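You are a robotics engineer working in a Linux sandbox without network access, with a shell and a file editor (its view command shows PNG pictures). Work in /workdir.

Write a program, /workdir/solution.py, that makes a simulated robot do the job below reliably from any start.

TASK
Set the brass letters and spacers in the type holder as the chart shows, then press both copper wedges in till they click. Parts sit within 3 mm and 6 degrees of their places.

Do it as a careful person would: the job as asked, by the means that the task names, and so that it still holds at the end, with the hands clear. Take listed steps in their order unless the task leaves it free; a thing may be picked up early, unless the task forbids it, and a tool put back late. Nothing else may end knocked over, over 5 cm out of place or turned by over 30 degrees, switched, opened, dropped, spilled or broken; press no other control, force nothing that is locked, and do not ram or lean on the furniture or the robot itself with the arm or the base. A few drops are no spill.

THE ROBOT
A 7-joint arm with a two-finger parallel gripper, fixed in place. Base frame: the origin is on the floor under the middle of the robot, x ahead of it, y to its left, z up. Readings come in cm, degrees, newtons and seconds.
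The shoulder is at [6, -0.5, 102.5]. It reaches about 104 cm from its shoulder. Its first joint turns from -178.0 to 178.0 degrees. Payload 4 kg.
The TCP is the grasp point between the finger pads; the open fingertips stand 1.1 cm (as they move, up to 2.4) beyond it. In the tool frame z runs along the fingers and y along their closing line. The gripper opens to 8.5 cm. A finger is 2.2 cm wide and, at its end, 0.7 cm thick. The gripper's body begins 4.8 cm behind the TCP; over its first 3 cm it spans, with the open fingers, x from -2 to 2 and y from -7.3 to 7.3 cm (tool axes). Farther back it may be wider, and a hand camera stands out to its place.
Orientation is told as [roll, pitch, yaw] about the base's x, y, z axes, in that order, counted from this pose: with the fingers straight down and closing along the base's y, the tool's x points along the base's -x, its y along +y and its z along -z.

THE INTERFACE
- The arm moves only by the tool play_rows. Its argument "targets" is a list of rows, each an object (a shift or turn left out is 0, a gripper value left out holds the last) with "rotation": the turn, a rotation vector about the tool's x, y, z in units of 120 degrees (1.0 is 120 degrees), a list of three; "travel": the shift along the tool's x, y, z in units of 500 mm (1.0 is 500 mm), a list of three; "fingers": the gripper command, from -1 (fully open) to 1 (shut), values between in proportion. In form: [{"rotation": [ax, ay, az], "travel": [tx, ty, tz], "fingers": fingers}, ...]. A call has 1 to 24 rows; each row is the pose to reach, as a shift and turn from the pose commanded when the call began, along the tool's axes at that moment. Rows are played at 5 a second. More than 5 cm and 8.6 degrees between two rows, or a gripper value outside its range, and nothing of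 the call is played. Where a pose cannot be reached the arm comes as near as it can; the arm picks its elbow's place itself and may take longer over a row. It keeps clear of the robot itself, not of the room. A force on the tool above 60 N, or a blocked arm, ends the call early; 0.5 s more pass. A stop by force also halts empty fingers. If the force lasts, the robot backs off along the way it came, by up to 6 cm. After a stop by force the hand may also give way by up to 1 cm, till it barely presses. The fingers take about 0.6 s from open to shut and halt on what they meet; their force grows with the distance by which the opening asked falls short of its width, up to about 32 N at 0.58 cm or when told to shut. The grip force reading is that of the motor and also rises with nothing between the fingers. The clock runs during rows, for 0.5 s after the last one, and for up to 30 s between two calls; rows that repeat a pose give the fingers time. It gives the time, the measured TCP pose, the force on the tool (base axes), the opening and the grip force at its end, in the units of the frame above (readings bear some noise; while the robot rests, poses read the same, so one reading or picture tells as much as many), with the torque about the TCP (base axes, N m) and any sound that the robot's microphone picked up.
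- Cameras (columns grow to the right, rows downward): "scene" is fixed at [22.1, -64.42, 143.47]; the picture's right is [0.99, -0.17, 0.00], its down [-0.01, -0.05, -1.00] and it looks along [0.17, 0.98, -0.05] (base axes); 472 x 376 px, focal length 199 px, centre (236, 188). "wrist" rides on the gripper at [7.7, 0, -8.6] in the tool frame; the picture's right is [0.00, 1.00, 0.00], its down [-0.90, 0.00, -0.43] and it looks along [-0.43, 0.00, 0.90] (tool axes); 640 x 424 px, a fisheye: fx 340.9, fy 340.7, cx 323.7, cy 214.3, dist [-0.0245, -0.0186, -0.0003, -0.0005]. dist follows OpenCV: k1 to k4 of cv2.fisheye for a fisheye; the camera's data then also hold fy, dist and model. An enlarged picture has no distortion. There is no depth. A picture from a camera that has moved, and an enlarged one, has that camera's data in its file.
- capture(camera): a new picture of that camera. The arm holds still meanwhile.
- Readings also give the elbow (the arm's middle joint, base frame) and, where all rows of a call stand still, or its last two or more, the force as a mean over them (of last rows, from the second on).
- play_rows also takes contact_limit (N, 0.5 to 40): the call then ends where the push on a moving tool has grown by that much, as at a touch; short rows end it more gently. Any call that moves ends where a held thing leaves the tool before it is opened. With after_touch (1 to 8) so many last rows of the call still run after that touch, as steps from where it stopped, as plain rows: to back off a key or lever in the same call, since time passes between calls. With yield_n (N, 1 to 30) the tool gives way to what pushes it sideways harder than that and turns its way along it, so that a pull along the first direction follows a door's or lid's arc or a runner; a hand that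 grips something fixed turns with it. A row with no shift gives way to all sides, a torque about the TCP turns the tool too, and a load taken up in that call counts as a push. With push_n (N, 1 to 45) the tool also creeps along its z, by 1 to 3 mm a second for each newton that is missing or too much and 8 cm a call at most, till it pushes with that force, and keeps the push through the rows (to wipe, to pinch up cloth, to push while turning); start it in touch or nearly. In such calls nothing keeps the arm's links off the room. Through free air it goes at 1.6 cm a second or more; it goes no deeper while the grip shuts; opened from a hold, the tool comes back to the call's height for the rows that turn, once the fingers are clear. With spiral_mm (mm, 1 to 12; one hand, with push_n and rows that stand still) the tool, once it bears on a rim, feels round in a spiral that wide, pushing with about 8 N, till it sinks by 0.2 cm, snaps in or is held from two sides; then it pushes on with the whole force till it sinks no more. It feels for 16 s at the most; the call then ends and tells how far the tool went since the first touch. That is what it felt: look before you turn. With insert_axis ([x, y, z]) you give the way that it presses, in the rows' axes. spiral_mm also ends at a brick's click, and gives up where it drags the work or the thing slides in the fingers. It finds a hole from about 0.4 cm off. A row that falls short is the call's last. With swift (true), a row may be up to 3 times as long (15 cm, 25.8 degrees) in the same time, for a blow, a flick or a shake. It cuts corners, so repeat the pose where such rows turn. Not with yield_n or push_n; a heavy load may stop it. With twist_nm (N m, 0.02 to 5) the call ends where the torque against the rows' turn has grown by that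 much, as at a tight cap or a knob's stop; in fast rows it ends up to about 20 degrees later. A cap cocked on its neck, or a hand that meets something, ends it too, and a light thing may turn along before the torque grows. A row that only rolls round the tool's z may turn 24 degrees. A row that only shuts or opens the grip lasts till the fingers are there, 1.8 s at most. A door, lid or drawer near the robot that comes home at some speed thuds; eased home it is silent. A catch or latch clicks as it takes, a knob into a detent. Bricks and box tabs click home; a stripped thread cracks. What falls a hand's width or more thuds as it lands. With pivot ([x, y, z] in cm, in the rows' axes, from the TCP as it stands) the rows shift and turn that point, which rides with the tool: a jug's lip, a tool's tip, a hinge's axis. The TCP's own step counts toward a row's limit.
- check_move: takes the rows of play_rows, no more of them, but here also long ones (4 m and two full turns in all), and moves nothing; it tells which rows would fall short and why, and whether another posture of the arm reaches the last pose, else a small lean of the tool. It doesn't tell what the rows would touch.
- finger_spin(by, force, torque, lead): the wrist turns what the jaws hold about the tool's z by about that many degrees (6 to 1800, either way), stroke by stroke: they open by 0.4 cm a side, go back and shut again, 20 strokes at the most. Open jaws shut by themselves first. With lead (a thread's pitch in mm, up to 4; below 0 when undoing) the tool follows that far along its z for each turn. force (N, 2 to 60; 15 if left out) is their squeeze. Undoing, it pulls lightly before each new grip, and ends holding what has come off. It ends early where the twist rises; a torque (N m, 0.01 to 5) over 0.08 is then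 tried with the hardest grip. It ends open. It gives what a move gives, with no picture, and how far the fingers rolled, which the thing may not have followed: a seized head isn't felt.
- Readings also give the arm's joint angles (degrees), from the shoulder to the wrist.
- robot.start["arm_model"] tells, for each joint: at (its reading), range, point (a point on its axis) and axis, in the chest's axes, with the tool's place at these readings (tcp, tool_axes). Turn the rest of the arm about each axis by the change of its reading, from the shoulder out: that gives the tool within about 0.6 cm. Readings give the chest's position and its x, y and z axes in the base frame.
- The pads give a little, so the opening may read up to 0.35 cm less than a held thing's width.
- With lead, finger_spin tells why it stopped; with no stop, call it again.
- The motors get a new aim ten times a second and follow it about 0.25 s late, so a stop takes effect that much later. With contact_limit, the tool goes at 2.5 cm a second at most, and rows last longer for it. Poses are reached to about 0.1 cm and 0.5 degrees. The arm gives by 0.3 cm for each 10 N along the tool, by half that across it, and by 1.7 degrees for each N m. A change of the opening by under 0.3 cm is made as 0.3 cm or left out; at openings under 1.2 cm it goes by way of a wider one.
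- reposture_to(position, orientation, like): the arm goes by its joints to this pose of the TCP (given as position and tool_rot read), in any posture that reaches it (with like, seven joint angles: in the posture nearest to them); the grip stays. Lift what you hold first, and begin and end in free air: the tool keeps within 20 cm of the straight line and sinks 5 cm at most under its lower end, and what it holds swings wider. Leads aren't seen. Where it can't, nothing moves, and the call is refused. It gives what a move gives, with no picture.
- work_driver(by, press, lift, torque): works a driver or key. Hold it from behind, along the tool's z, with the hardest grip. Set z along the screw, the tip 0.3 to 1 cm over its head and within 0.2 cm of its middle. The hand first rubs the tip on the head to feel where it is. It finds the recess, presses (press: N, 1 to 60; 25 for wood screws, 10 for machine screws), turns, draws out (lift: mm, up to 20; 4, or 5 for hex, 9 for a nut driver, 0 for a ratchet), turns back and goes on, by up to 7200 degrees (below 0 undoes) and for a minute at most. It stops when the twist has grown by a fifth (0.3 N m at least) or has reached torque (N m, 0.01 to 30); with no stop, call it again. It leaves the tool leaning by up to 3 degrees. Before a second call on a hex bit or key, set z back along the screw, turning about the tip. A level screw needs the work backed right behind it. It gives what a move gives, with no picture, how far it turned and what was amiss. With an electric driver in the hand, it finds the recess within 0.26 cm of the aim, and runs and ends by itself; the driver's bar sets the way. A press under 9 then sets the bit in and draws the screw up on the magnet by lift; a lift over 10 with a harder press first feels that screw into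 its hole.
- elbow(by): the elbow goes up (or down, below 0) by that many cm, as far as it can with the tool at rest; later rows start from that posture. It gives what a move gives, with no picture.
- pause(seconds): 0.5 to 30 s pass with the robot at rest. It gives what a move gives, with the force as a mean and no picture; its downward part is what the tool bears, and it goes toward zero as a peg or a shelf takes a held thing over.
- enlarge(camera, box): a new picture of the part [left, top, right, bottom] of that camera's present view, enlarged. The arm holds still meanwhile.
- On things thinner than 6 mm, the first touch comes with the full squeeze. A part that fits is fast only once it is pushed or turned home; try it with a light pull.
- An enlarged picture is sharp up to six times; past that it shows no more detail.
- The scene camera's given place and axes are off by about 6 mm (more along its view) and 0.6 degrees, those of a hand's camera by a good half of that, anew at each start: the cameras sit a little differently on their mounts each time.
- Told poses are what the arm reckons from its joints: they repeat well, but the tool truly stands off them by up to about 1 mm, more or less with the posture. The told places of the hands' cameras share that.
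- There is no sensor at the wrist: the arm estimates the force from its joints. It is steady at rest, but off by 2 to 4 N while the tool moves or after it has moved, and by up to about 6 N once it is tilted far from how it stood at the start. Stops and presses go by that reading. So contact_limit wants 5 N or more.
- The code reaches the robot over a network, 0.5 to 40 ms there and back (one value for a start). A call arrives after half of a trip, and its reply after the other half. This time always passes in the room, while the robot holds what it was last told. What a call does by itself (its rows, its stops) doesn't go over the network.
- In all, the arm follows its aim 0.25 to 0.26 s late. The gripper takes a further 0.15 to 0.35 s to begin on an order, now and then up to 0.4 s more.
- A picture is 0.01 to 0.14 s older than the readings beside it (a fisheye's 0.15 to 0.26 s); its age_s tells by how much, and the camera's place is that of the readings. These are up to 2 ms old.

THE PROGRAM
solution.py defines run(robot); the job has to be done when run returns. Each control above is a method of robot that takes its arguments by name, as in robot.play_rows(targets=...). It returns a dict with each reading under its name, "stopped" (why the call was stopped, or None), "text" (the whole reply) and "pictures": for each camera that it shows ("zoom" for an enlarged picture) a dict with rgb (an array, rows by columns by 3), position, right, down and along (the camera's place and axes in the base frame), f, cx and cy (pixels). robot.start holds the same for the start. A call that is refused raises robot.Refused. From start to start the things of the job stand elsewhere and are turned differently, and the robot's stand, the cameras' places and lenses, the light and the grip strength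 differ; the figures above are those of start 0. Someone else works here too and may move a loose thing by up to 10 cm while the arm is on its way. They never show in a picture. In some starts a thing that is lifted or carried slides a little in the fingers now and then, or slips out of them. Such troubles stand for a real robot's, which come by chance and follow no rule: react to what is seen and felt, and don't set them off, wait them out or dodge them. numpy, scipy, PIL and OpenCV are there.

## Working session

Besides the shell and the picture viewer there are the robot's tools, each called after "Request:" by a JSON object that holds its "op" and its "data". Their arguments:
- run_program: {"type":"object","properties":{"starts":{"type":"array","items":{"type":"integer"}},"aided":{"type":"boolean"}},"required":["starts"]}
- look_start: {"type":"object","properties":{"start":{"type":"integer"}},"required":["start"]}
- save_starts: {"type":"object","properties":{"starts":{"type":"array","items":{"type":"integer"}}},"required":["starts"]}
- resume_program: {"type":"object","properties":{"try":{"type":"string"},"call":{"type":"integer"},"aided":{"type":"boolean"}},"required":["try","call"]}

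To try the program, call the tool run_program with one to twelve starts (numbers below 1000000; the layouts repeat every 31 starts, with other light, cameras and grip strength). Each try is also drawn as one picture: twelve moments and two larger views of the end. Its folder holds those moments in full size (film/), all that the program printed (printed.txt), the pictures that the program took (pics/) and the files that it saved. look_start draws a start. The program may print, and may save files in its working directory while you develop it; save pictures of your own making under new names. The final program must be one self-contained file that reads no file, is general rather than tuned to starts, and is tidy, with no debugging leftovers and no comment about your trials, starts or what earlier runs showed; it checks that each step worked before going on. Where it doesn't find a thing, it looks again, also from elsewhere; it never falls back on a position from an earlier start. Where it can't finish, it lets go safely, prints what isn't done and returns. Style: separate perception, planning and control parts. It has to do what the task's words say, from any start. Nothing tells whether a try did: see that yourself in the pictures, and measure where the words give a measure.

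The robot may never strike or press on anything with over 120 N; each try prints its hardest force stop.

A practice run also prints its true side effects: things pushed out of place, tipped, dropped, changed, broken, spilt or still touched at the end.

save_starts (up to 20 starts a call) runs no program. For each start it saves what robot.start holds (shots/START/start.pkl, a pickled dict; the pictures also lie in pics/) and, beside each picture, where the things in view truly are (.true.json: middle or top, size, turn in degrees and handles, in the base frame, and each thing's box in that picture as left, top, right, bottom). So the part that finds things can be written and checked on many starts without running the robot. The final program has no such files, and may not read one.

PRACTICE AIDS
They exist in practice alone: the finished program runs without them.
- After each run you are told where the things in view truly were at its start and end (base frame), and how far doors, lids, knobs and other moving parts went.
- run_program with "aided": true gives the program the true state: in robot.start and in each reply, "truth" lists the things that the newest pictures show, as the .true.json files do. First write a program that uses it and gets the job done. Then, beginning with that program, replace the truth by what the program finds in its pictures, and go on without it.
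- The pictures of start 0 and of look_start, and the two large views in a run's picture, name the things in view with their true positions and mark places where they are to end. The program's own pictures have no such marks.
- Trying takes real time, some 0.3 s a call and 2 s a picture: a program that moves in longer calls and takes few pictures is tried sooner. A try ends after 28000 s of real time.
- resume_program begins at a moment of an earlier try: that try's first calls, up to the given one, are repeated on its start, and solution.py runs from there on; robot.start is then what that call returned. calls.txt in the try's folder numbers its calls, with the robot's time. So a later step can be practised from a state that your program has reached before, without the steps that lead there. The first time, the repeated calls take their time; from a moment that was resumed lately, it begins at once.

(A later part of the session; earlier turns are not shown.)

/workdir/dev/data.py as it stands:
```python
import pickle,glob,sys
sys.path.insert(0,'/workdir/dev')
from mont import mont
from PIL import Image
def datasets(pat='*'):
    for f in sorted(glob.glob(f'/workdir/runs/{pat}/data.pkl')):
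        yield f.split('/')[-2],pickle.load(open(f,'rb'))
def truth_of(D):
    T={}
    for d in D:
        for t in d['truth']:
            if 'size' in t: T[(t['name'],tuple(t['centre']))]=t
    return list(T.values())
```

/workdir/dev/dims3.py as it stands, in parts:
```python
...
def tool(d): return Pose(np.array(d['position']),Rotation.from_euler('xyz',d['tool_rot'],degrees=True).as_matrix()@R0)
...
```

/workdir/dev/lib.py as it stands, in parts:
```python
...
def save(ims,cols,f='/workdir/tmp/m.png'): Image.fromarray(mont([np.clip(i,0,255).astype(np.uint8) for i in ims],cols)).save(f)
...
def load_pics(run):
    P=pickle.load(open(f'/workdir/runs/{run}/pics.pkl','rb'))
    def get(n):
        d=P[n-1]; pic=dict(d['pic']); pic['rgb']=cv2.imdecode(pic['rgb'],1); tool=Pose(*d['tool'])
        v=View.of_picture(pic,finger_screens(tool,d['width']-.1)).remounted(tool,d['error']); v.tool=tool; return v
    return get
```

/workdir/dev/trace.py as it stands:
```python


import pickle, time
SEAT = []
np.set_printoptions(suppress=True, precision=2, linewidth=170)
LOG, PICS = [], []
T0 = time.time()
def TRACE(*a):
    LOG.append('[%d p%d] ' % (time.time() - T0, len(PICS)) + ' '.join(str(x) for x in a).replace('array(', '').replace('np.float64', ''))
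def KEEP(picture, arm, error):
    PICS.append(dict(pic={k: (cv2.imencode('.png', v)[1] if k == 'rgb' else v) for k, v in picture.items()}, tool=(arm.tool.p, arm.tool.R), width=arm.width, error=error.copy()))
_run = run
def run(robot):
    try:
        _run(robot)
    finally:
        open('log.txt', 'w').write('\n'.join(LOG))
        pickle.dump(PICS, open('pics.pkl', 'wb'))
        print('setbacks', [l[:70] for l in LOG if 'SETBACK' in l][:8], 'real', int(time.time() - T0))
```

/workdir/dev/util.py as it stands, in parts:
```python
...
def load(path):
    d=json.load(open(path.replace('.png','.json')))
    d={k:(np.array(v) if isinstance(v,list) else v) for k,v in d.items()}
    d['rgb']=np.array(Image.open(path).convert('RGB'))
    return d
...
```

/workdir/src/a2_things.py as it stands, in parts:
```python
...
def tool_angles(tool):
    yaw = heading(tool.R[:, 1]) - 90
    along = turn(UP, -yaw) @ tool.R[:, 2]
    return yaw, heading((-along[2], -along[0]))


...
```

Request:
{"op": "run_program", "data": {"starts": [0,1,2,3]}}

```text
start 0: the program ran to its end; ended at 909 s after 572 calls; force stops 0; side effects: none; picture: runs/018_start0/film.png
truly, at the start (base frame, cm): type holder middle [38.4, 40.5, 89.5], turned -47.0 degrees; spacer middle [19.4, 56.6, 90.0], turned -5.0 degrees; letter n block middle [67.5, 16.6, 90.2], turned -125.0 degrees; letter a block middle [15.4, 49.9, 89.7], turned -113.0 degrees; letter h block middle [49.1, 30.9, 89.7], turned -87.0 degrees; spacer middle [52.8, 31.2, 89.2], turned 149.0 degrees; spacer middle [37.1, 31.6, 89.5], turned 46.0 degrees; letter d block middle [58.1, 7.6, 89.7], turned -136.0 degrees; letter a block middle [28.3, 37.9, 89.7], turned 74.0 degrees; letter m block middle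 [42.0, 23.9, 89.7], turned -44.0 degrees
truly, at the end (base frame, cm): type holder middle [38.4, 40.5, 89.5], turned -47.0 degrees; spacer middle [39.3, 42.7, 90.5], turned -47.0 degrees; letter d block middle [34.6, 47.7, 90.7], turned -47.0 degrees; letter n block middle [35.8, 46.5, 90.7], turned -47.0 degrees; letter a block middle [33.6, 42.5, 90.7], turned -47.0 degrees; letter h block middle [38.3, 43.8, 90.7], turned -47.0 degrees; spacer middle [36.1, 39.7, 90.5], turned 133.0 degrees; spacer middle [33.7, 48.8, 90.5], turned -47.0 degrees; letter e block middle [31.4, 44.8, 90.7], turned -47.0 degrees; letter d block middle [32.4, 43.8, 90.7], turned -47.0 degrees; letter a block middle [37.1, 45.1, 90.7], turned -47.0 degrees; letter m block middle [35.0, 41.1, 90.7], turned -47.0 degrees; spacer middle [30.5, 45.8, 90.5], turned 133.0 degrees; copper wedge middle [40.4, 41.5, 90.5], turned 133.0 degrees; copper wedge middle [37.2, 38.6, 90.5], turned -47.0 degrees; letter o block middle [26.5, 53.3, 90.2], turned 133.0 degrees
truly, parts that move: gauge lift key slides from 0 (shut) to 16 (open) mm: -0 at the start, -0 to -0 on the way, -0 at the end; gauge foot slides from 0 (shut) to 16 (open) mm: -0 at the start, -0 to -0 on the way, -0 at the end; top drawer slides from 0 (shut) to 475 (open) mm: 0 at the start, 0 to 0 on the way, 0 at the end; burnishing wheel turns from 0 (shut) to 360 (open) degrees: 0 at the start, 0 to 0 on the way, 0 at the end; burnisher switch turns from 0 (shut) to 50 (open) degrees: -0 at the start, -0 to -0 on the way, -0 at the end; lever punch ram slides from 0 (shut) to 36 (open) mm: -0 at the start, -0 to -0 on the way, -0 at the end; second drawer slides from 0 (shut) to 475 (open) mm: 0 at the start, 0 to 0 on the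 way, 0 at the end; lever punch lever turns from 0 (shut) to 90 (open) degrees: -0 at the start, -0 to -0 on the way, -0 at the end
Both rows are set and both wedges have clicked.
setbacks [] real 1044

start 1: the program ran to its end; ended at 1092 s after 719 calls; force stops 0; side effects: none; picture: runs/018_start1/film.png
truly, at the start (base frame, cm): type holder middle [32.7, 45.5, 89.5], turned -42.0 degrees; spacer middle [12.1, 59.6, 90.0], turned -128.0 degrees; letter d block middle [27.2, 72.8, 89.7], turned 70.0 degrees; letter n block middle [40.6, 24.3, 89.7], turned 71.0 degrees; letter a block middle [5.8, 76.7, 89.7], turned -168.0 degrees; letter h block middle [36.6, 30.8, 89.7], turned -169.0 degrees; spacer middle [67.1, 30.3, 89.5], turned 23.0 degrees; spacer middle [53.7, 27.3, 90.0], turned 156.0 degrees; letter e block middle [5.8, 58.0, 89.7], turned -178.0 degrees; letter d block middle [60.3, 27.2, 90.2], turned -69.0 degrees; letter a block middle [27.2, 38.1, 89.7], turned -71.0 degrees; letter m block middle [18.1, 47.3, 89.7], turned -46.0 degrees; spacer middle [44.9, 44.2, 89.5], turned -21.0 degrees; copper wedge middle [-0.4, 69.4, 89.3], turned 38.0 degrees; copper wedge middle [31.7, 34.9, 89.3], turned -148.0 degrees; type tray middle [52.5, 27.0, 88.9], turned -45.0 degrees
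truly, at the end (base frame, cm): type holder middle [32.6, 45.5, 89.5], turned -42.0 degrees; spacer middle [27.8, 46.9, 90.9], turned 138.0 degrees; letter d block middle [28.2, 52.4, 90.7], turned -42.0 degrees; letter n block middle [29.5, 51.3, 90.7], turned 138.0 degrees; letter a block middle [40.8, 44.8, 89.7], turned 142.0 degrees; letter h block middle [32.2, 48.8, 90.7], turned 139.0 degrees; spacer middle [24.3, 50.1, 90.5], turned 138.0 degrees; spacer middle [33.3, 47.8, 90.5], turned 138.0 degrees; letter e block middle [25.3, 49.2, 90.7], turned -42.0 degrees; letter d block middle [26.5, 48.1, 90.7], turned -42.0 degrees; letter a block middle [30.9, 50.0, 90.7], turned -42.0 degrees; letter m block middle [18.1, 47.3, 89.7], turned -46.0 degrees; spacer middle [27.2, 53.4, 90.5], turned -42.0 degrees; copper wedge middle [-0.4, 69.4, 89.3], turned 38.0 degrees; copper wedge middle [31.7, 34.9, 89.3], turned -148.0 degrees; setting chart middle [52.6, 49.8, 94.1], turned -45.0 degrees
Not done: wedge of row 1 is not set; the wedge of row 1 has not clicked; A of row 2 is not set; M of row 2 is not set; spacer of row 2 is not set; wedge of row 2 is not set; the wedge of row 2 has not clicked
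setbacks ['[464 p101] SETBACK a part slipped out of the fingers', "[732 p128] SETBACK a part doesn't go into its channel", "[778 p134] SETBACK a part doesn't go into its channel", "[842 p140] SETBACK a part doesn't go into its channel", "[912 p146] SETBACK a part doesn't go into its channel", "[975 p152] SETBACK a part doesn't go into its channel", "[1041 p158] SETBACK a part doesn't go into its channel", "[1105 p164] SETBACK a part doesn't go into its channel"] real 1253

start 2: the program ran to its end; ended at 956 s after 601 calls; force stops 0; side effects: none; picture: runs/018_start2/film.png
truly, at the start (base frame, cm): type holder middle [47.9, 37.6, 89.5], turned -45.0 degrees; spacer middle [31.7, 49.9, 90.0], turned 166.0 degrees; letter d block middle [46.0, 56.4, 89.7], turned -62.0 degrees; letter n block middle [59.3, 23.1, 90.2], turned 115.0 degrees; letter a block middle [23.6, 73.4, 89.7], turned 104.0 degrees; letter h block middle [51.8, 24.2, 89.7], turned 54.0 degrees; spacer middle [58.7, 28.3, 89.5], turned 42.0 degrees; spacer middle [68.7, 18.0, 90.0], turned -143.0 degrees; letter e block middle [16.6, 63.6, 89.7], turned -169.0 degrees; letter d block middle [84.1, 21.2, 89.7], turned -162.0 degrees; letter a block middle [27.4, 52.3, 90.2], turned 112.0 degrees; letter m block middle [32.7, 44.1, 89.7], turned 130.0 degrees; spacer middle [53.3, 42.7, 89.5], turned -56.0 degrees; copper wedge middle [38.2, 34.7, 89.3], turned -107.0 degrees; copper wedge middle [54.0, 17.4, 89.3], turned 46.0 degrees; type tray middle [66.6, 19.9, 88.9], turned -45.0 degrees
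truly, at the end (base frame, cm): type holder middle [47.9, 37.6, 89.5], turned -45.0 degrees; spacer middle [48.8, 39.9, 90.5], turned 135.0 degrees; letter d block middle [43.9, 44.7, 90.7], turned -45.0 degrees; letter n block middle [45.1, 43.5, 90.7], turned 135.0 degrees; letter a block middle [43.0, 39.5, 90.7], turned -45.0 degrees; letter h block middle [47.7, 40.9, 90.7], turned -45.0 degrees; spacer middle [39.9, 42.7, 90.5], turned 135.0 degrees; spacer middle [45.7, 36.8, 90.5], turned 135.0 degrees; letter e block middle [40.8, 41.7, 90.7], turned -45.0 degrees; letter d block middle [41.8, 40.7, 90.7], turned -45.0 degrees; letter a block middle [46.4, 42.2, 90.7], turned -45.0 degrees; letter m block middle [44.5, 38.0, 90.7], turned -45.0 degrees; spacer middle [42.9, 45.7, 90.5], turned -45.0 degrees; copper wedge middle [49.9, 38.7, 90.5], turned -45.0 degrees; copper wedge middle [46.8, 35.7, 90.5], turned -45.0 degrees; letter o block middle [33.6, 53.2, 90.2], turned 133.0 degrees
truly, parts that move: gauge lift key slides from 0 (shut) to 16 (open) mm: -0 at the start, -0 to -0 on the way, -0 at the end; gauge foot slides from 0 (shut) to 16 (open) mm: -0 at the start, -0 to -0 on the way, -0 at the end
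Both rows are set and both wedges have clicked.
setbacks [] real 1074

start 3: the program ran to its end; ended at 2218 s after 1517 calls; force stops 0; side effects: none; picture: runs/018_start3/film.png
truly, at the start (base frame, cm): type holder middle [43.2, 45.0, 89.5], turned -44.0 degrees; spacer middle [8.9, 63.0, 89.5], turned 135.0 degrees; letter d block middle [38.7, 64.9, 89.7], turned -66.0 degrees; letter n block middle [52.8, 19.4, 89.7], turned 175.0 degrees; letter a block middle [35.2, 72.4, 89.7], turned 69.0 degrees; letter h block middle [50.8, 29.9, 90.2], turned 18.0 degrees; spacer middle [41.7, 33.0, 89.5], turned -135.0 degrees; spacer middle [60.8, 28.2, 90.0], turned -17.0 degrees; letter e block middle [39.4, 36.9, 89.7], turned -129.0 degrees; letter a block middle [35.9, 38.7, 89.7], turned 66.0 degrees; letter m block middle [14.4, 59.8, 89.7], turned -4.0 degrees; spacer middle [56.3, 23.6, 90.0], turned 137.0 degrees; copper wedge middle [25.7, 51.1, 89.3], turned 161.0 degrees; copper wedge middle [44.9, 26.7, 89.3], turned 163.0 degrees; type tray middle [59.5, 27.0, 88.9], turned -45.0 degrees; letter l block middle [58.9, 34.3, 90.2], turned -49.0 degrees
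truly, at the end (base frame, cm): type holder middle [43.0, 45.1, 89.5], turned -45.0 degrees; spacer middle [40.8, 44.3, 90.5], turned 133.0 degrees; letter d block middle [38.9, 52.2, 90.7], turned -45.0 degrees; letter n block middle [40.1, 51.0, 90.7], turned 135.0 degrees; letter a block middle [41.4, 49.6, 90.7], turned -45.0 degrees; letter h block middle [42.7, 48.4, 90.7], turned 134.0 degrees; spacer middle [37.9, 53.2, 90.5], turned -45.0 degrees; spacer middle [43.8, 47.3, 90.5], turned -46.0 degrees; letter e block middle [35.9, 49.1, 90.7], turned -45.0 degrees; letter d block middle [36.9, 48.1, 90.7], turned -45.0 degrees; letter a block middle [38.1, 46.9, 90.7], turned -45.0 degrees; letter m block middle [39.5, 45.5, 90.7], turned -45.0 degrees; spacer middle [34.9, 50.1, 90.5], turned 135.0 degrees; copper wedge middle [44.9, 46.2, 90.5], turned 134.0 degrees; copper wedge middle [41.9, 43.2, 90.5], turned -46.0 degrees; setting chart middle [59.7, 49.8, 94.1], turned -45.0 degrees
truly, parts that move: gauge lift key slides from 0 (shut) to 16 (open) mm: -0 at the start, -0 to -0 on the way, -0 at the end; gauge foot slides from 0 (shut) to 16 (open) mm: -0 at the start, -0 to -0 on the way, -0 at the end; top drawer slides from 0 (shut) to 475 (open) mm: 0 at the start, 0 to 0 on the way, 0 at the end; lever punch ram slides from 0 (shut) to 36 (open) mm: -0 at the start, -0 to -0 on the way, -0 at the end; lever punch lever turns from 0 (shut) to 90 (open) degrees: -0 at the start, -0 to -0 on the way, -0 at the end; second drawer slides from 0 (shut) to 475 (open) mm: 0 at the start, 0 to 0 on the way, 0 at the end; hot stamping press ram slides from 0 (shut) to 65 (open) mm: -0 at the start, -0 to -0 on the way, -0 at the end; temperature dial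 turns from 0 (shut) to 120 (open) degrees: 0 at the start, 0 to 0 on the way, 0 at the end
Both rows are set and both wedges have clicked.
setbacks ["[316 p84] SETBACK a part doesn't go into its channel", "[487 p100] SETBACK a part doesn't go into its channel", "[580 p106] SETBACK a part doesn't go into its channel", "[667 p112] SETBACK a part doesn't go into its channel", "[754 p118] SETBACK a part doesn't go into its channel", '[841 p126] SETBACK a part slipped out of the fingers', "[960 p135] SETBACK a part doesn't go into its channel", "[1051 p141] SETBACK a part doesn't go into its channel"] real 2374
```

```bash
cd /workdir; ls runs | tail -5; ls -la --time-style=full-iso runs/018_start*/log.txt; sed -n '/p9[0-9]\]/,$p' runs/018_start1/log.txt | cut -c1-190 | head -90
```

```text
017_start6
018_start0
018_start1
018_start2
018_start3
-rw-r--r-- 1 agent agent 12363 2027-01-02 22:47:52.560148485 +0000 runs/018_start0/log.txt
-rw-r--r-- 1 agent agent 12559 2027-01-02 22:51:22.153164197 +0000 runs/018_start1/log.txt
-rw-r--r-- 1 agent agent 13188 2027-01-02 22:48:22.015156493 +0000 runs/018_start2/log.txt
-rw-r--r-- 1 agent agent 23637 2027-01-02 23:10:03.191290526 +0000 runs/018_start3/log.txt
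[349 p90] held N steady 0.71 slid 0.79 [-0.02 -0.    0.  ] 0.0
[359 p90] in N 0 0 left 0.0
[362 p90] slide 0.14
[369 p91] holder 0.84 [-0.01 -0.03  0.  ] 0.2
[369 p91] seat sp 0.88 -0.01 +0.02 | D 0.84 +0.03 +0.00 | N 0.89 +0.07 +0.06
[372 p92] gone steel [ -0.  -30.8   1.4] 0.3
[372 p92] move A [27.22 38.01 89.6 ] open 3.4 [-251.   -0.] None
[376 p93] track A 0.86 0.88
[386 p94] holder 0.87 [-0.06 -0.05  0.  ] -0.1
[387 p95] held A steady 0.74 slid 0.78 [-0. -0.  0.] 0.0
[397 p95] in A 0 0 left 0.22
[402 p95] slide 0.17
[409 p96] holder 0.84 [0.07 0.04 0.  ] 0.1
[409 p96] seat sp 0.88 -0.00 +0.02 | D 0.83 +0.03 +0.00 | N 0.91 +0.07 +0.06 | A 0.89 +0.01 +0.00
[409 p96] move H [36.55 30.67 89.59] open 3.4 [-169.   -0.] None
[412 p97] track H 0.8 0.87
[425 p98] holder 0.83 [-0.05 -0.03  0.  ] -0.0
[427 p99] held H steady 0.71 slid 0.78 [ 0.07 -0.    0.  ] 0.0
[441 p99] in H 0 0 left 0.07
[444 p99] slide 0.19
[450 p100] holder 0.85 [0.02 0.03 0.  ] -0.0
[451 p100] seat sp 0.88 -0.00 +0.03 | D 0.84 +0.09 +0.06 | N 0.92 +0.07 +0.06 | A 0.93 +0.07 +0.06 | H 0.92 +0.05 +0.00
[451 p100] move spacer [12.16 59.53 90.  ] open 3.4 [-128.   -0.] None
[454 p101] track spacer 0.9 1.0
[464 p101]    > 394.8 stopped in row 15: the held thing left the tool; the commanded pose is now the measured one
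[464 p101] SETBACK a part slipped out of the fingers
[471 p103] gone steel [ -5.45 -28.89   1.4 ] 0.37
[471 p103] move spacer [53.71 27.2  90.  ] open 3.4 [-204.   -0.] None
[475 p104] track spacer 0.88 1.0
[489 p105] holder 0.88 [-0.04 -0.01  0.  ] -0.0
[490 p106] held spacer steady 0.76 slid 0.87 [ 0.05 -0.    0.04] 1.1
[504 p106] in spacer 0 0 left 0.04
[508 p106] slide 0.15
[514 p107] holder 0.83 [0.05 0.01 0.  ] 0.0
[514 p107] seat sp 0.88 -0.01 +0.03 | D 0.84 +0.03 +0.06 | N 0.91 +0.07 +0.06 | A 0.91 +0.07 +0.06 | H 0.92 +0.05 +0.06 | sp 0.89 +0.08 -0.02
[515 p107] move spacer [67.08 30.12 89.5 ] open 2.9 [-157.   15.] ([53.54, 27.68, 90.  ]), [-60.,  15.]))
[518 p108] track spacer 0.84 1.0
[535 p108] down 0.29
[542 p110] exam steel 1.0 [ 23.3  -14.37   1.4 ] ('spacer', [53.5, 27.7, 90. ]), (1.0), 120) 0.9 False
[542 p110]   head 0.35
[542 p110] move spacer [53.5 27.7 90. ] open 3.4 [-240.   -0.] None
[546 p111] track spacer 0.89 1.0
[556 p112] holder 0.8 [-0.01 -0.03  0.  ] -0.1
[558 p113] held spacer steady 0.59 slid 0.82 [-0.01 -0.    0.31] 1.1
[571 p113] in spacer 0 0 left 0.07
[574 p113] slide 0.12
[580 p114] holder 0.81 [0.01 0.03 0.  ] 0.0
[580 p114] seat sp 0.88 -0.01 +0.03 | D 0.85 +0.03 +0.06 | N 0.91 +0.07 +0.06 | A 0.92 +0.07 +0.06 | H 0.92 +0.05 +0.06 | sp 0.89 +0.08 -0.02 | sp 0.84 +0.00 -0.03
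[580 p114] move E [ 5.87 57.87 89.6 ] open 3.4 [ 2. -0.] None
[585 p115] track E 0.88 0.92
[602 p116] holder 0.82 [-0.28  0.    0.  ] -0.0
[603 p117] held E steady 0.72 slid 0.77 [ 0.04 -0.    0.  ] 0.0
[617 p117] in E 0 0 left 0.04
[621 p117] slide 0.41
[627 p118] holder 0.82 [ 0.27 -0.01  0.  ] 0.1
[628 p118] seat D 0.85 +0.03 +0.06 | N 0.92 +0.07 +0.06 | A 0.92 +0.07 +0.06 | H 0.92 +0.05 +0.06 | sp 0.90 +0.08 -0.02 | sp 0.87 -0.00 -0.03 | E 0.83 +0.07 -0.00
[628 p118] move D [60.29 27.17 90.1 ] open 3.4 [-249.   -0.] None
[632 p119] track D 0.91 0.87
[647 p120] holder 0.83 [0.03 0.01 0.  ] -0.1
[649 p121] held D steady 0.77 slid 0.80 [-0.01  0.    0.  ] 0.0
[660 p121] in D 0 0 left 0.48
[665 p121] slide 0.06
[671 p122] holder 0.83 [-0.03 -0.02  0.  ] 0.0
[671 p122] seat N 0.92 +0.07 +0.06 | A 0.91 +0.07 +0.06 | H 0.91 +0.05 +0.06 | sp 0.89 +0.08 -0.02 | sp 0.87 -0.01 -0.03 | E 0.81 +0.00 -0.00 | D 0.81 +0.28 -0.00
[672 p122] move A [ 5.97 76.57 89.6 ] open 3.6 [-78.  25.] ([14.36, 60.63, 90.1 ]), [-8., 25.]))
[675 p123] track A 0.85 0.89
[690 p123] down 0.24
[697 p125] exam brass 1.0 [-27.67 -18.5    1.4 ] ('A', [14.24, 60.62, 90.1 ]), (1.0), -98) 0.89 False
[697 p125] move A [14.24 60.62 90.1 ] open 3.4 [-98.  -0.] None
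[700 p126] track A 0.91 0.8
[712 p127] holder 0.8 [-0.02  0.05  0.  ] -0.1
[713 p128] held A steady 0.76 slid 0.82 [-0.01 -0.    0.  ] 0.1
[732 p128] SETBACK a part doesn't go into its channel
[733 p129] held A steady 0.75 slid 0.81 [-0.02 -0.    0.  ] 0.1
[741 p129] down 0.29
[748 p131] exam brass 1.0 [  2.45 -10.36   1.4 ] ('A', [40.8, 44.7, 89.6]), (1.0), -38) 0.88 False
[748 p131] move A [40.8 44.7 89.6] open 3.4 [-218.   -0.] None
[752 p132] track A 0.84 0.87
[760 p133] holder 0.85 [-0.03 -0.05  0.  ] 0.1
[761 p134] held A steady 0.73 slid 0.77 [-0.02 -0.    0.  ] 0.0
[778 p134] SETBACK a part doesn't go into its channel
[779 p135] held A steady 0.76 slid 0.78 [0.01 0.   0.  ] 0.0
[794 p135] down 0.25
[801 p137] exam brass 1.0 [  2.5  -10.38   1.4 ] ('A', [40.84, 44.7 , 89.6 ]), (1.0), 142) 0.87 False
[801 p137] move A [40.84 44.7  89.6 ] open 3.4 [-38.  -0.] None
[805 p138] track A 0.87 0.9
[822 p139] holder 0.84 [0.01 0.02 0.  ] 0.0
[823 p140] held A steady 0.70 slid 0.79 [ 0.02 -0.    0.  ] 0.0
[842 p140] SETBACK a part doesn't go into its channel
[843 p141] held A steady 0.70 slid 0.76 [-0.02 -0.    0.  ] 0.0
```

```bash
cd /workdir && ls runs/018_start1 | head; grep -n "" runs/018_start1/calls.txt | sed -n '395,440p' | cut -c1-260; grep -n "SETBACK\|move\|seat" runs/018_start3/log.txt | cut -c1-200 | head -80
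```

```text
calls.txt
film
film.png
log.txt
pics
pics.pkl
printed.txt
solution.py
395:395 568.8 s play_rows
396:396 569.7 s play_rows
397:397 570.6 s play_rows
398:398 571.5 s play_rows
399:399 572.5 s play_rows
400:400 575.7 s play_rows
401:401 576.5 s play_rows
402:402 578.9 s play_rows
403:403 580.6 s play_rows
404:404 581.5 s play_rows
405:405 585.2 s play_rows
406:406 585.3 s enlarge
407:407 588.6 s play_rows
408:408 588.7 s enlarge
409:409 589.7 s play_rows
410:410 592.4 s play_rows
411:411 594.5 s play_rows
412:412 596.0 s play_rows
413:413 599.3 s play_rows
414:414 601.9 s play_rows
415:415 604.4 s play_rows
416:416 605.9 s play_rows
417:417 607.2 s play_rows
418:418 611.0 s play_rows
419:419 611.0 s capture
420:420 611.1 s enlarge
421:421 613.1 s play_rows
422:422 613.1 s enlarge
423:423 615.1 s play_rows
424:424 616.0 s play_rows
425:425 617.1 s play_rows
426:426 618.0 s play_rows
427:427 618.9 s play_rows
428:428 621.0 s play_rows
429:429 622.4 s play_rows
430:430 625.3 s play_rows
431:431 625.4 s enlarge
432:432 625.5 s enlarge
433:433 626.6 s play_rows
434:434 628.4 s play_rows
435:435 629.3 s play_rows
436:436 631.0 s play_rows
437:437 632.0 s play_rows
438:438 633.7 s play_rows
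439:439 634.6 s play_rows
440:440 636.3 s play_rows
59:[251 p81] move spacer [41.77 32.97 89.52] open 2.9 [-137.   -0.] None
68:[316 p84] SETBACK a part doesn't go into its channel
74:[345 p89] move spacer [29.79 55.08 89.52] open 3.4 [-205.   -0.] None
81:[381 p93] seat sp 0.91 +0.02 -0.01
82:[381 p93] move D [34.99 57.56 89.62] open 3.4 [-242.   -0.] None
90:[432 p97] seat sp 0.88 +0.03 -0.00 | D 0.83 +0.04 +0.06
91:[432 p97] move N [52.82 19.31 89.62] open 3.4 [-186.   -0.] None
100:[487 p100] SETBACK a part doesn't go into its channel
104:[513 p103] move N [29.66 55.14 89.62] open 3.4 [-206.   -0.] None
113:[580 p106] SETBACK a part doesn't go into its channel
117:[604 p109] move N [29.79 55.14 89.62] open 3.4 [-206.   -0.] None
126:[667 p112] SETBACK a part doesn't go into its channel
130:[691 p115] move N [29.83 55.12 89.62] open 3.4 [-205.   -0.] None
139:[754 p118] SETBACK a part doesn't go into its channel
143:[779 p121] move N [29.67 55.15 89.62] open 3.4 [-206.   -0.] None
151:[827 p125] seat sp 0.84 -0.00 +0.00 | D 0.86 +0.04 +0.06 | N 0.89 +0.14 +0.06
152:[827 p125] move A [35.94 38.62 89.62] open 3.6 [-27.  -0.] ([44.87, 34.44, 89.62]), [-48.,   0.]))
155:[841 p126] SETBACK a part slipped out of the fingers
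158:[854 p129] move A [35.29 72.28 89.62] open 3.4 [-112.   25.] ([29.72, 55.17, 89.62]), [-23.,  25.]))
163:[890 p132] move A [29.64 55.15 89.62] open 3.4 [-26.  -0.] None
172:[960 p135] SETBACK a part doesn't go into its channel
176:[983 p138] move A [44.94 34.38 89.62] open 3.4 [-51.  -0.] None
185:[1051 p141] SETBACK a part doesn't go into its channel
189:[1074 p144] move A [44.91 34.35 89.62] open 3.4 [-51.  -0.] None
198:[1139 p147] SETBACK a part doesn't go into its channel
202:[1160 p150] move A [44.94 34.3  89.62] open 3.4 [-51.  -0.] None
211:[1232 p153] SETBACK a part doesn't go into its channel
215:[1257 p156] move A [44.92 34.36 89.62] open 3.4 [-51.  -0.] None
222:[1298 p160] seat sp 0.86 -0.01 +0.00 | D 0.87 +0.05 +0.06 | N 0.90 +0.02 +0.07 | A 0.91 +0.01 +0.06
223:[1298 p160] move H [50.88 29.84 90.12] open 3.4 [-165.   -0.] None
232:[1356 p163] SETBACK a part doesn't go into its channel
236:[1376 p166] move H [44.85 34.33 89.62] open 3.4 [-231.   -0.] None
245:[1422 p169] SETBACK a part doesn't go into its channel
249:[1441 p172] move H [44.95 34.28 89.62] open 3.4 [-231.   -0.] None
258:[1494 p175] SETBACK a part doesn't go into its channel
262:[1513 p178] move H [44.98 34.35 89.62] open 3.4 [-231.   -0.] None
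265:[1523 p179] SETBACK a part slipped out of the fingers
269:[1536 p183] move H [44.87 39.23 89.34] open 3.4 [ 73. -28.] ([44.87, 34.44, 89.62]), [-48.,  62.]))
274:[1570 p186] move H [44.82 34.51 89.62] open 3.4 [-231.   -0.] None
283:[1617 p189] SETBACK a part doesn't go into its channel
287:[1637 p192] move H [44.96 34.29 89.62] open 3.4 [-231.   -0.] None
294:[1669 p196] seat sp 0.87 -0.02 +0.00 | D 0.87 +0.05 +0.06 | N 0.91 +0.02 +0.06 | A 0.91 +0.01 +0.06 | H 0.91 +0.03 +0.06
295:[1669 p196] move spacer [60.86 28.12 90.02] open 3.4 [-200.   -0.] None
303:[1707 p200] seat sp 0.87 -0.01 +0.00 | D 0.86 +0.05 +0.06 | N 0.92 +0.02 +0.06 | A 0.91 +0.01 +0.06 | H 0.91 +0.03 +0.06 | sp 0.88 +0.05 -0.01
304:[1707 p200] move spacer [56.32 23.5  90.02] open 3.4 [-226.   -0.] None
312:[1750 p204] seat sp 0.85 -0.01 +0.01 | D 0.87 +0.05 +0.06 | N 0.91 +0.02 +0.06 | A 0.91 +0.01 +0.06 | H 0.92 +0.03 +0.06 | sp 0.89 +0.05 -0.00 | sp 0.87 +0.02 +0.00
314:[1752 p205] move E [39.43 36.78 89.62] open 3.4 [-131.   -0.] None
323:[1802 p209] seat D 0.86 +0.05 +0.06 | N 0.92 +0.03 +0.06 | A 0.91 +0.01 +0.06 | H 0.91 +0.03 +0.06 | sp 0.88 +0.05 -0.00 | sp 0.87 +0.00 +0.00 | E 0.80 +0.02 +0.06
324:[1802 p209] move D [38.81 64.83 89.62] open 3.1 [-157.   15.] ([29.72, 55.17, 89.62]), [-23.,  15.]))
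326:[1805 p210] SETBACK a part is no longer where it was
328:[1808 p211] move D [77.7  29.77 89.62] open 2.5 [-173.   33.] ([58.37, 26.51, 90.12]), [-63.,  33.]))
333:[1839 p214] move D [58.38 26.51 90.12] open 3.4 [-246.   -0.] None
341:[1886 p218] seat N 0.92 +0.03 +0.06 | A 0.91 +0.01 +0.06 | H 0.92 +0.04 +0.06 | sp 0.88 +0.06 -0.00 | sp 0.86 -0.01 -0.00 | E 0.80 +0.02 +0.00 | D 0.83 +0.07 +0.06
342:[1887 p218] move A [38.16 40.38 89.49] open 3.4 [-157.   -0.] ([43.85, 35.54, 89.49]), [-47.,  -0.]))
348:[1921 p222] move A [43.89 35.51 89.49] open 3.4 [-229.   52.] ([43.85, 35.54, 89.62]), [-227.,  -38.]))
352:[1950 p225] move A [43.91 35.42 89.62] open 3.4 [-49.  -0.] None
361:[2017 p228] SETBACK a part doesn't go into its channel
365:[2039 p231] move A [43.81 35.48 89.62] open 3.4 [-49.  -0.] None
375:[2103 p235] seat A 0.91 +0.01 +0.06 | H 0.91 +0.04 +0.06 | sp 0.88 +0.06 -0.00 | sp 0.87 -0.01 +0.00 | E 0.82 +0.02 +0.06 | D 0.84 +0.07 +0.06 | A 0.89 +0.06 +0.06
376:[2103 p235] move M [14.45 59.72 89.62] open 3.4 [-186.   -0.] None
383:[2143 p239] seat H 0.91 +0.04 +0.06 | sp 0.87 +0.06 -0.00 | sp 0.87 -0.01 +0.00 | E 0.81 +0.02 +0.06 | D 0.83 +0.07 +0.06 | A 0.89 +0.06 +0.06 | M 0.89 +0.11 +0.06
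384:[2143 p239] move spacer [ 8.93 62.86 89.52] open 3.4 [-227.   -0.] None
392:[2191 p243] seat sp 0.88 +0.06 -0.01 | sp 0.87 -0.01 +0.00 | E 0.82 +0.02 +0.06 | D 0.83 +0.01 +0.07 | A 0.88 +0.00 +0.06 | M 0.87 +0.05 +0.06 | sp 0.78 +0.06 -0.02
393:[2191 p243] move wedge [25.75 50.97 89.32] open 3.4 [-21.  52.] ([28.62, 54.15, 89.52]), [-23., -38.]))
398:[2217 p246] move wedge [28.67 54.03 89.52] open 3.4 [-205.   -0.] None
404:[2248 p250] seat sp 0.87 -0.01 +0.00 | E 0.83 +0.02 +0.06 | D 0.83 +0.02 +0.06 | A 0.89 +0.00 +0.06 | M 0.87 +0.05 +0.06 | sp 0.78 +0.06 -0.02 | we 0.63 +0.05 -0.06
411:[2268 p251] seat sp 0.86 -0.01 +0.01 | E 0.83 +0.02 +0.06 | D 0.83 +0.02 +0.06 | A 0.88 +0.00 +0.06 | M 0.87 +0.05 +0.06 | sp 0.78 +0.06 -0.01 | we 0.69 +0.11 -0.00
412:[2268 p251] move wedge [44.86 26.6  89.32] open 2.9 [-199.  -33.] ([44.87, 34.44, 89.52]), [-48.,  57.]))
417:[2299 p254] move wedge [44.94 34.38 89.52] open 3.4 [-231.   -0.] None
425:[2348 p258] seat E 0.82 +0.02 +0.06 | D 0.83 +0.02 +0.06 | A 0.88 +0.00 +0.06 | M 0.87 +0.05 +0.06 | sp 0.85 +0.05 -0.02 | we 0.70 +0.05 -0.01 | we 0.68 +0.05 -0.10
431:[2373 p259] seat E 0.83 +0.02 +0.06 | D 0.83 +0.03 +0.06 | A 0.88 +0.00 +0.06 | M 0.86 +0.05 +0.06 | sp 0.86 +0.05 -0.01 | we 0.69 +0.11 +0.00 | we 0.73 +0.11 -0.02
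```

View /workdir/runs/018_start1/film.png

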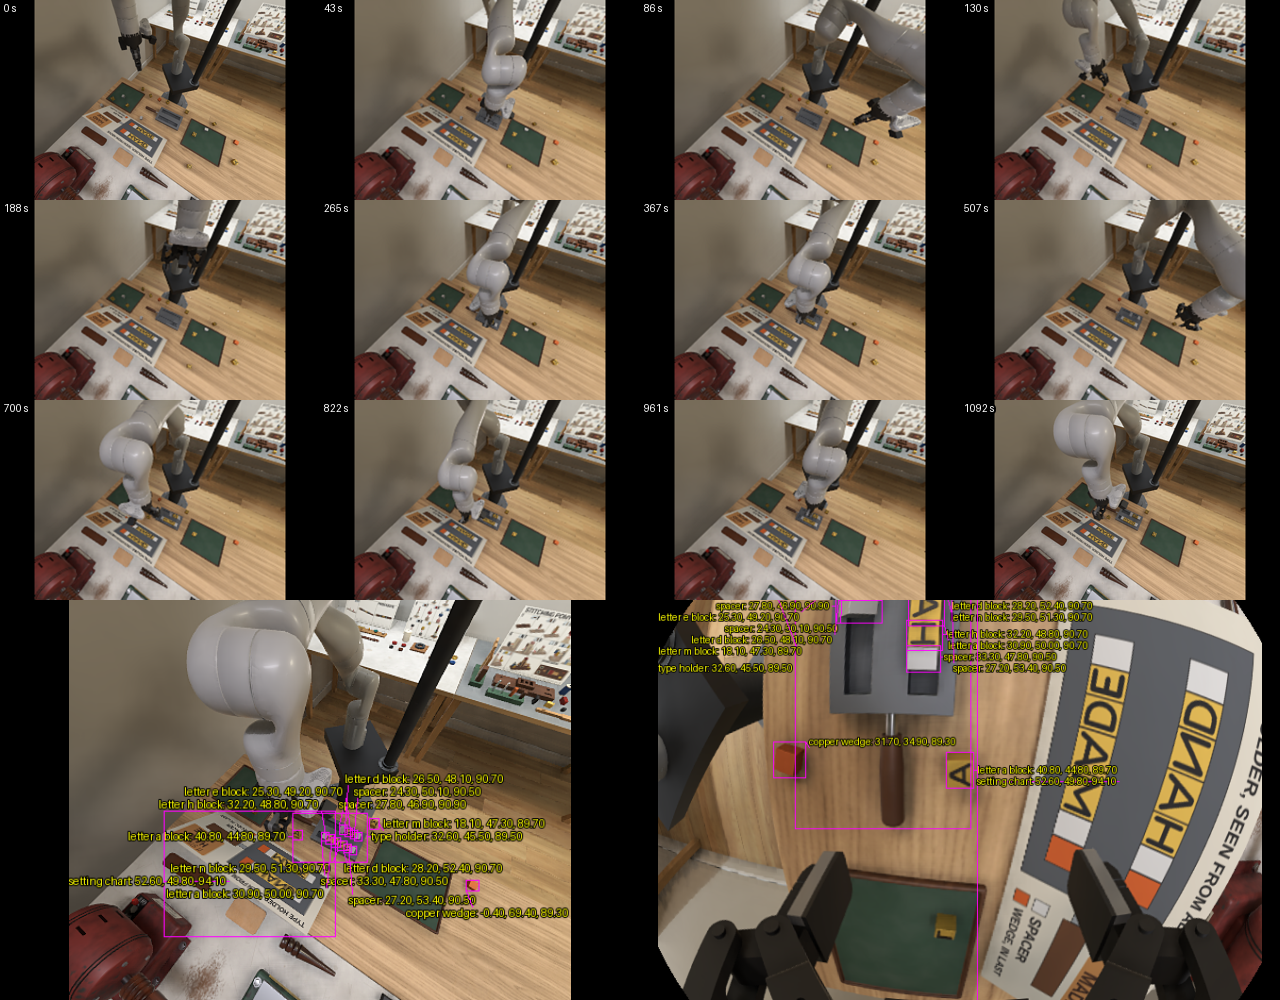

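```bash
cd /workdir && sed -n '1,14p;57,152p' runs/018_start3/log.txt | cut -c1-170; grep -h "cal \|touch" runs/018_start[012]/log.txt runs/017*/log.txt
```

```text
[23 p6] cal [-0.08  0.29  0.02] [-0.39 -0.02  1.73] [40.17 47.93 90.43] -45.5
[38 p6] touch 0.09
[40 p6] cal [-0.05  0.42 -0.06] [-0.41 -0.07  2.49] [40.16 47.93 90.52] -46.3
[47 p8] chart [['s', 'D', 'N', 'A', 'H', 's', 'w'], ['s', 'E', 'D', 'A', 'M', 's', 'w']]
[62 p14] trays [([ 23.67, -14.33,   0.  ]), 133), ([-32.  , -15.33,   0.  ]), 133)]
[62 p14] spots s0.73(38,-17) c0.70(14,-25) s0.73(24,-13) b0.74(34,-0) s0.74(24,-20) b0.51(16,-19) b0.70(18,-10) b0.47(24,-24) s0.26(38,-12) s0.25(43,-16) s0.25(42,-8) s0.
[66 p16] exam steel 0.76 [-36.8 -26.8   1.4] ('spacer', [ 8.93, 62.86, 89.52]), (1.0), 133) 0.83 False
[66 p16]   head 0.3
[72 p18] exam steel 0.51 [-41.  -30.4   1.4] ('spacer', [ 3.64, 62.94, 89.49]), (0.0), -92) 0.44 True
[77 p19] gone steel [-41.  -30.4   1.4] 0.51
[84 p21] exam steel 0.48 [-34.2 -29.4   1.4] ('spacer', [ 8.48, 58.99, 89.61]), (0.0), -92) 0.45 True
[90 p22] gone steel [-34.2 -29.4   1.4] 0.48
[94 p24] exam brass 0.75 [-31.  -24.8   1.4] ('M', [14.45, 59.72, 89.62]), (1.0), -6) 0.91 False
[101 p26] exam steel 0.62 [-33.4 -29.2   1.4] ('spacer', [ 9.27, 58.59, 89.61]), (0.0), -92) 0.46 True
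[246 p81] exam brass 0.69 [-25.4  -2.    1.4] ('A', [35.29, 72.28, 89.62]), (1.0), 68) 0.86 False
[246 p81] reposture [ 29.6  46.6 -45.1  85.1   6.1  18.   35.8] [ 54.56  38.13   0.    86.24 -63.99  31.33  88.8 ]
[251 p81] move spacer [41.77 32.97 89.52] open 2.9 [-137.   -0.] None
[254 p82] track spacer 0.89 1.0
[265 p83] holder 0.87 [-0.09 -0.2   0.  ] -0.1
[266 p84] held spacer steady 0.76 slid 0.82 [ 0.12 -0.    0.  ] 0.0
[277 p84] in spacer 0 0 left 0.94
[286 p84] in spacer 0 0.1 left 0.82
[296 p84] in spacer 0 -0.1 left 0.58
[306 p84] in spacer 0 0.2 left 0.94
[315 p84] in spacer 0 -0.2 left 0.95
[316 p84] SETBACK a part doesn't go into its channel
[318 p85] held spacer steady 0.72 slid 0.79 [-0.02  0.    0.  ] 0.0
[333 p85] down 0.24
[341 p87] exam steel 1.0 [-16.83 -16.98   1.4 ] ('spacer', [29.79, 55.08, 89.52]), (-1.0), 155) 0.86 False
[341 p87]   head -0.26
[345 p89] exam brass 0.35 [-15.23 -11.18   1.4 ] ('D', [34.99, 57.56, 89.62]), (1.0), -62) 0.85 False
[345 p89] move spacer [29.79 55.08 89.52] open 3.4 [-205.   -0.] None
[348 p90] track spacer 0.83 1.0
[358 p91] holder 0.88 [-0.03 -0.09  0.  ] 0.5
[359 p92] held spacer steady 0.68 slid 0.70 [ 0.01 -0.    0.  ] 0.0
[372 p92] in spacer 0 0 left 0.14
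[375 p92] slide 0.2
[381 p93] holder 0.86 [0.12 0.21 0.  ] 0.1
[381 p93] seat sp 0.91 +0.02 -0.01
[381 p93] move D [34.99 57.56 89.62] open 3.4 [-242.   -0.] None
[386 p94] track D 0.88 0.85
[396 p95] holder 0.83 [-0.11 -0.16  0.  ] -0.1
[397 p96] held D steady 0.68 slid 0.73 [-0.03  0.   -0.  ] 0.0
[413 p96] in D 0 0 left 0.8
[423 p96] in D 0 0.1 left 0.06
[426 p96] slide 0.14
[432 p97] holder 0.85 [0.11 0.17 0.  ] -0.0
[432 p97] seat sp 0.88 +0.03 -0.00 | D 0.83 +0.04 +0.06
[432 p97] move N [52.82 19.31 89.62] open 3.4 [-186.   -0.] None
[435 p98] track N 0.81 0.82
[447 p99] holder 0.86 [-0.14 -0.11  0.  ] 0.0
[448 p100] held N steady 0.62 slid 0.72 [-0.03 -0.   -0.  ] 0.0
[463 p100] in N 0 0 left 0.9
[470 p100] in N 0 0.1 left 0.81
[475 p100] in N 0 -0.1 left 0.89
[480 p100] in N 0 0.2 left 0.89
[486 p100] in N 0 -0.2 left 0.9
[487 p100] SETBACK a part doesn't go into its channel
[490 p101] held N steady 0.61 slid 0.71 [-0.12 -0.    0.2 ] 1.6
[506 p101] down 0.04
[513 p103] exam brass 1.0 [-17.15 -16.81   1.4 ] ('N', [29.66, 55.14, 89.62]), (1.0), 154) 0.89 False
[513 p103] move N [29.66 55.14 89.62] open 3.4 [-206.   -0.] None
[516 p104] track N 0.86 0.85
[529 p105] holder 0.87 [-0.01 -0.02  0.  ] 0.1
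[530 p106] held N steady 0.65 slid 0.69 [ 0.02 -0.    0.  ] 0.0
[544 p106] in N 0 0 left 0.88
[553 p106] in N 0 0.1 left 0.88
[562 p106] in N 0 -0.1 left 0.95
[571 p106] in N 0 0.2 left 0.87
[579 p106] in N 0 -0.2 left 0.97
[580 p106] SETBACK a part doesn't go into its channel
[582 p107] held N steady 0.63 slid 0.72 [ 0.03 -0.    0.  ] 0.0
[597 p107] down 0.27
[604 p109] exam brass 1.0 [-17.04 -16.58   1.4 ] ('N', [29.79, 55.14, 89.62]), (1.0), 154) 0.88 False
[604 p109] move N [29.79 55.14 89.62] open 3.4 [-206.   -0.] None
[608 p110] track N 0.87 0.85
[617 p111] holder 0.87 [0.   0.03 0.  ] -0.1
[618 p112] held N steady 0.57 slid 0.67 [-0.05  0.   -0.  ] 0.0
[631 p112] in N 0 0 left 0.88
[640 p112] in N 0 0.1 left 0.85
[648 p112] in N 0 -0.1 left 0.95
[657 p112] in N 0 0.2 left 0.94
[666 p112] in N 0 -0.2 left 0.94
[667 p112] SETBACK a part doesn't go into its channel
[669 p113] held N steady 0.58 slid 0.67 [-0.01 -0.    0.  ] 0.0
[684 p113] down 0.27
[691 p115] exam brass 1.0 [-17.04 -16.62   1.4 ] ('N', [29.83, 55.12, 89.62]), (1.0), 155) 0.88 False
[691 p115] move N [29.83 55.12 89.62] open 3.4 [-205.   -0.] None
[695 p116] track N 0.87 0.85
[705 p117] holder 0.86 [-0.   -0.01  0.  ] 0.0
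[706 p118] held N steady 0.57 slid 0.69 [-0.14 -0.    0.22] 1.5
[720 p118] in N 0 0 left 0.69
[729 p118] in N 0 0.1 left 0.66
[738 p118] in N 0 -0.1 left 0.8
[747 p118] in N 0 0.2 left 0.79
[754 p118] in N 0 -0.2 left 0.8
[754 p118] SETBACK a part doesn't go into its channel
[757 p119] held N steady 0.70 slid 0.70 [-0.01 -0.   -0.  ] 0.0
[772 p119] down 0.09
[779 p121] exam brass 1.0 [-17.2  -16.61   1.4 ] ('N', [29.67, 55.15, 89.62]), (1.0), 154) 0.89 False
[779 p121] move N [29.67 55.15 89.62] open 3.4 [-206.   -0.] None
[783 p122] track N 0.85 0.85
[794 p123] holder 0.86 [-0.02 -0.03  0.  ] 0.0
[795 p124] held N steady 0.66 slid 0.72 [-0.05  0.    0.  ] 0.0
[808 p124] in N 0 0 left 0.91
[817 p124] in N 0 0.1 left 0.2
[821 p124] slide 0.13
[827 p125] holder 0.86 [0.06 0.14 0.  ] -0.2
[827 p125] seat sp 0.84 -0.00 +0.00 | D 0.86 +0.04 +0.06 | N 0.89 +0.14 +0.06
[827 p125] move A [35.94 38.62 89.62] open 3.6 [-27.  -0.] ([44.87, 34.44, 89.62]), [-48.,   0.]))
[30 p8] cal [-0.39 -0.21 -0.45] [-0.14  0.01 -0.09] [35.53 43.62 90.44] -47.3
[42 p8] touch 0.04
[46 p8] cal [-0.36 -0.2  -0.48] [-0.12 -0.05 -0.08] [35.53 43.62 90.48] -47.3
[29 p8] cal [-0.41  0.24  0.16] [-0.05  0.19  0.62] [29.44 48.32 90.47] -41.9
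[45 p8] touch 0.03
[49 p8] cal [-0.4   0.25  0.14] [-0.04  0.16  0.63] [29.44 48.32 90.5 ] -41.9
[28 p8] cal [-0.36 -0.37  0.53] [ 0.05  0.08 -0.3 ] [45.02 40.54 90.47] -45.2
[41 p8] touch 0.03
[45 p8] cal [-0.33 -0.37  0.51] [ 0.06  0.02 -0.3 ] [45.02 40.54 90.5 ] -45.2
[28 p8] cal [ 0.03 -0.31 -0.88] [0.02 0.03 0.25] [34.24 37.11 90.53] -45.0
[41 p8] touch 0.06
[45 p8] cal [ 0.08 -0.29 -0.91] [ 0.04 -0.08  0.28] [34.24 37.11 90.59] -45.0
```

```bash
cd /workdir && cat > tmp/t.py <<'EOF'
exec(open('/workdir/dev/lib.py').read())
for run in ['018_start3','018_start1','018_start0','018_start2']:
    g=load_pics(run)
    print(run)
    for n in range(1,10):
        v=g(n); print('  ',n,v.tool.p.round(1),np.round(tool_angles(v.tool)),v.rgb.shape)
g=load_pics('018_start3')
save([cv2.resize(g(n).rgb,(400,400)) for n in range(1,7)],3)
EOF
python3 tmp/t.py; sed -n 1,30p runs/018_start3/calls.txt; python3 - <<'EOF'
import pickle
for s in (3,):
    import glob
    f=glob.glob(f'/workdir/shots/{s}/start.pkl')
    d=pickle.load(open(f[0],'rb')); print(d['chest position'],d['position'])
EOF
```

```text
018_start3
   1 [ 32.9  32.2 116. ] [-130.   45.] (424, 640, 3)
   2 [ 37.9  45.1 102.3] [-125.   28.] (640, 640, 3)
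   3 [ 37.7  48.  102.7] [ 5. -0.] (640, 640, 3)
   4 [ 39.   50.2 102.7] [-60.  -0.] (640, 640, 3)
   5 [ 42.2  47.8 102.7] [-190.   -0.] (640, 640, 3)
   6 [ 40.6  46.  102.7] [-255.    0.] (640, 640, 3)
   7 [ 47.   43.6 115.1] [-122.   50.] (424, 640, 3)
   8 [ 47.   43.6 115.1] [-122.   50.] (640, 640, 3)
   9 [ 55.5  19.5 114.1] [-159.   38.] (424, 640, 3)
018_start1
   1 [ 33.   32.2 116. ] [-130.   45.] (424, 640, 3)
   2 [ 27.6  45.1 102.4] [-116.   28.] (640, 640, 3)
   3 [ 27.1  47.9 102.9] [15. -0.] (640, 640, 3)
   4 [ 27.8  50.2 102.8] [-51.   0.] (640, 640, 3)
   5 [ 42.1  49.7 102.9] [-116.    0.] (640, 640, 3)
   6 [ 22.1  59.2 102.8] [-116.    0.] (640, 640, 3)
   7 [ 31.6  48.4 102.8] [-181.   -0.] (640, 640, 3)
   8 [ 30.2  46.4 102.9] [-245.   -0.] (640, 640, 3)
   9 [ 37.5  45.  115.4] [-134.   50.] (424, 640, 3)
018_start0
   1 [ 33.   32.2 116. ] [-130.   45.] (424, 640, 3)
   2 [ 34.   41.  102.3] [-124.   28.] (640, 640, 3)
   3 [ 33.8  43.9 102.7] [6. 0.] (640, 640, 3)
   4 [ 34.9  46.  102.7] [-59.  -0.] (640, 640, 3)
   5 [ 48.8  43.3 102.7] [-124.    0.] (640, 640, 3)
   6 [ 30.7  55.7 102.7] [-124.    0.] (640, 640, 3)
   7 [ 38.3  43.7 102.6] [-189.   -0.] (640, 640, 3)
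   8 [ 36.6  41.9 102.7] [-254.   -0.] (640, 640, 3)
   9 [ 47.5  36.5 114.9] [-123.   50.] (424, 640, 3)
018_start2
   1 [ 33.   32.1 116. ] [-130.   45.] (424, 640, 3)
   2 [ 42.2  35.  101.8] [-119.   40.] (640, 640, 3)
   3 [ 43.   40.4 103.3] [-4.  0.] (640, 640, 3)
   4 [ 44.4  42.4 103.2] [-69.   0.] (640, 640, 3)
   5 [ 57.7  37.3 103.3] [-134.    0.] (640, 640, 3)
   6 [ 42.   52.7 103.2] [-134.    0.] (640, 640, 3)
   7 [ 47.4  39.5 103.2] [-199.   -0.] (640, 640, 3)
   8 [ 45.4  38.  103.2] [-264.   -0.] (640, 640, 3)
   9 [ 52.3  37.5 115.4] [-135.   50.] (424, 640, 3)
1 8.0 s reposture_to
2 8.0 s capture
3 10.6 s play_rows
4 10.6 s enlarge
5 15.6 s play_rows
6 15.6 s enlarge
7 18.6 s play_rows
8 18.6 s enlarge
9 23.6 s play_rows
10 23.6 s enlarge
11 26.6 s play_rows
12 26.6 s enlarge
13 33.5 s play_rows
14 35.6 s play_rows
15 36.6 s play_rows
16 38.1 s play_rows
17 40.6 s play_rows
18 42.3 s play_rows
19 43.5 s play_rows
20 45.7 s play_rows
21 49.5 s play_rows
22 49.5 s capture
23 49.6 s enlarge
24 52.3 s play_rows
25 52.4 s capture
26 54.2 s play_rows
27 54.2 s capture
28 56.1 s play_rows
29 56.1 s capture
30 58.0 s play_rows
[-0.01, 0.01, 102.48] [43.55, 5.6, 110.45]
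```

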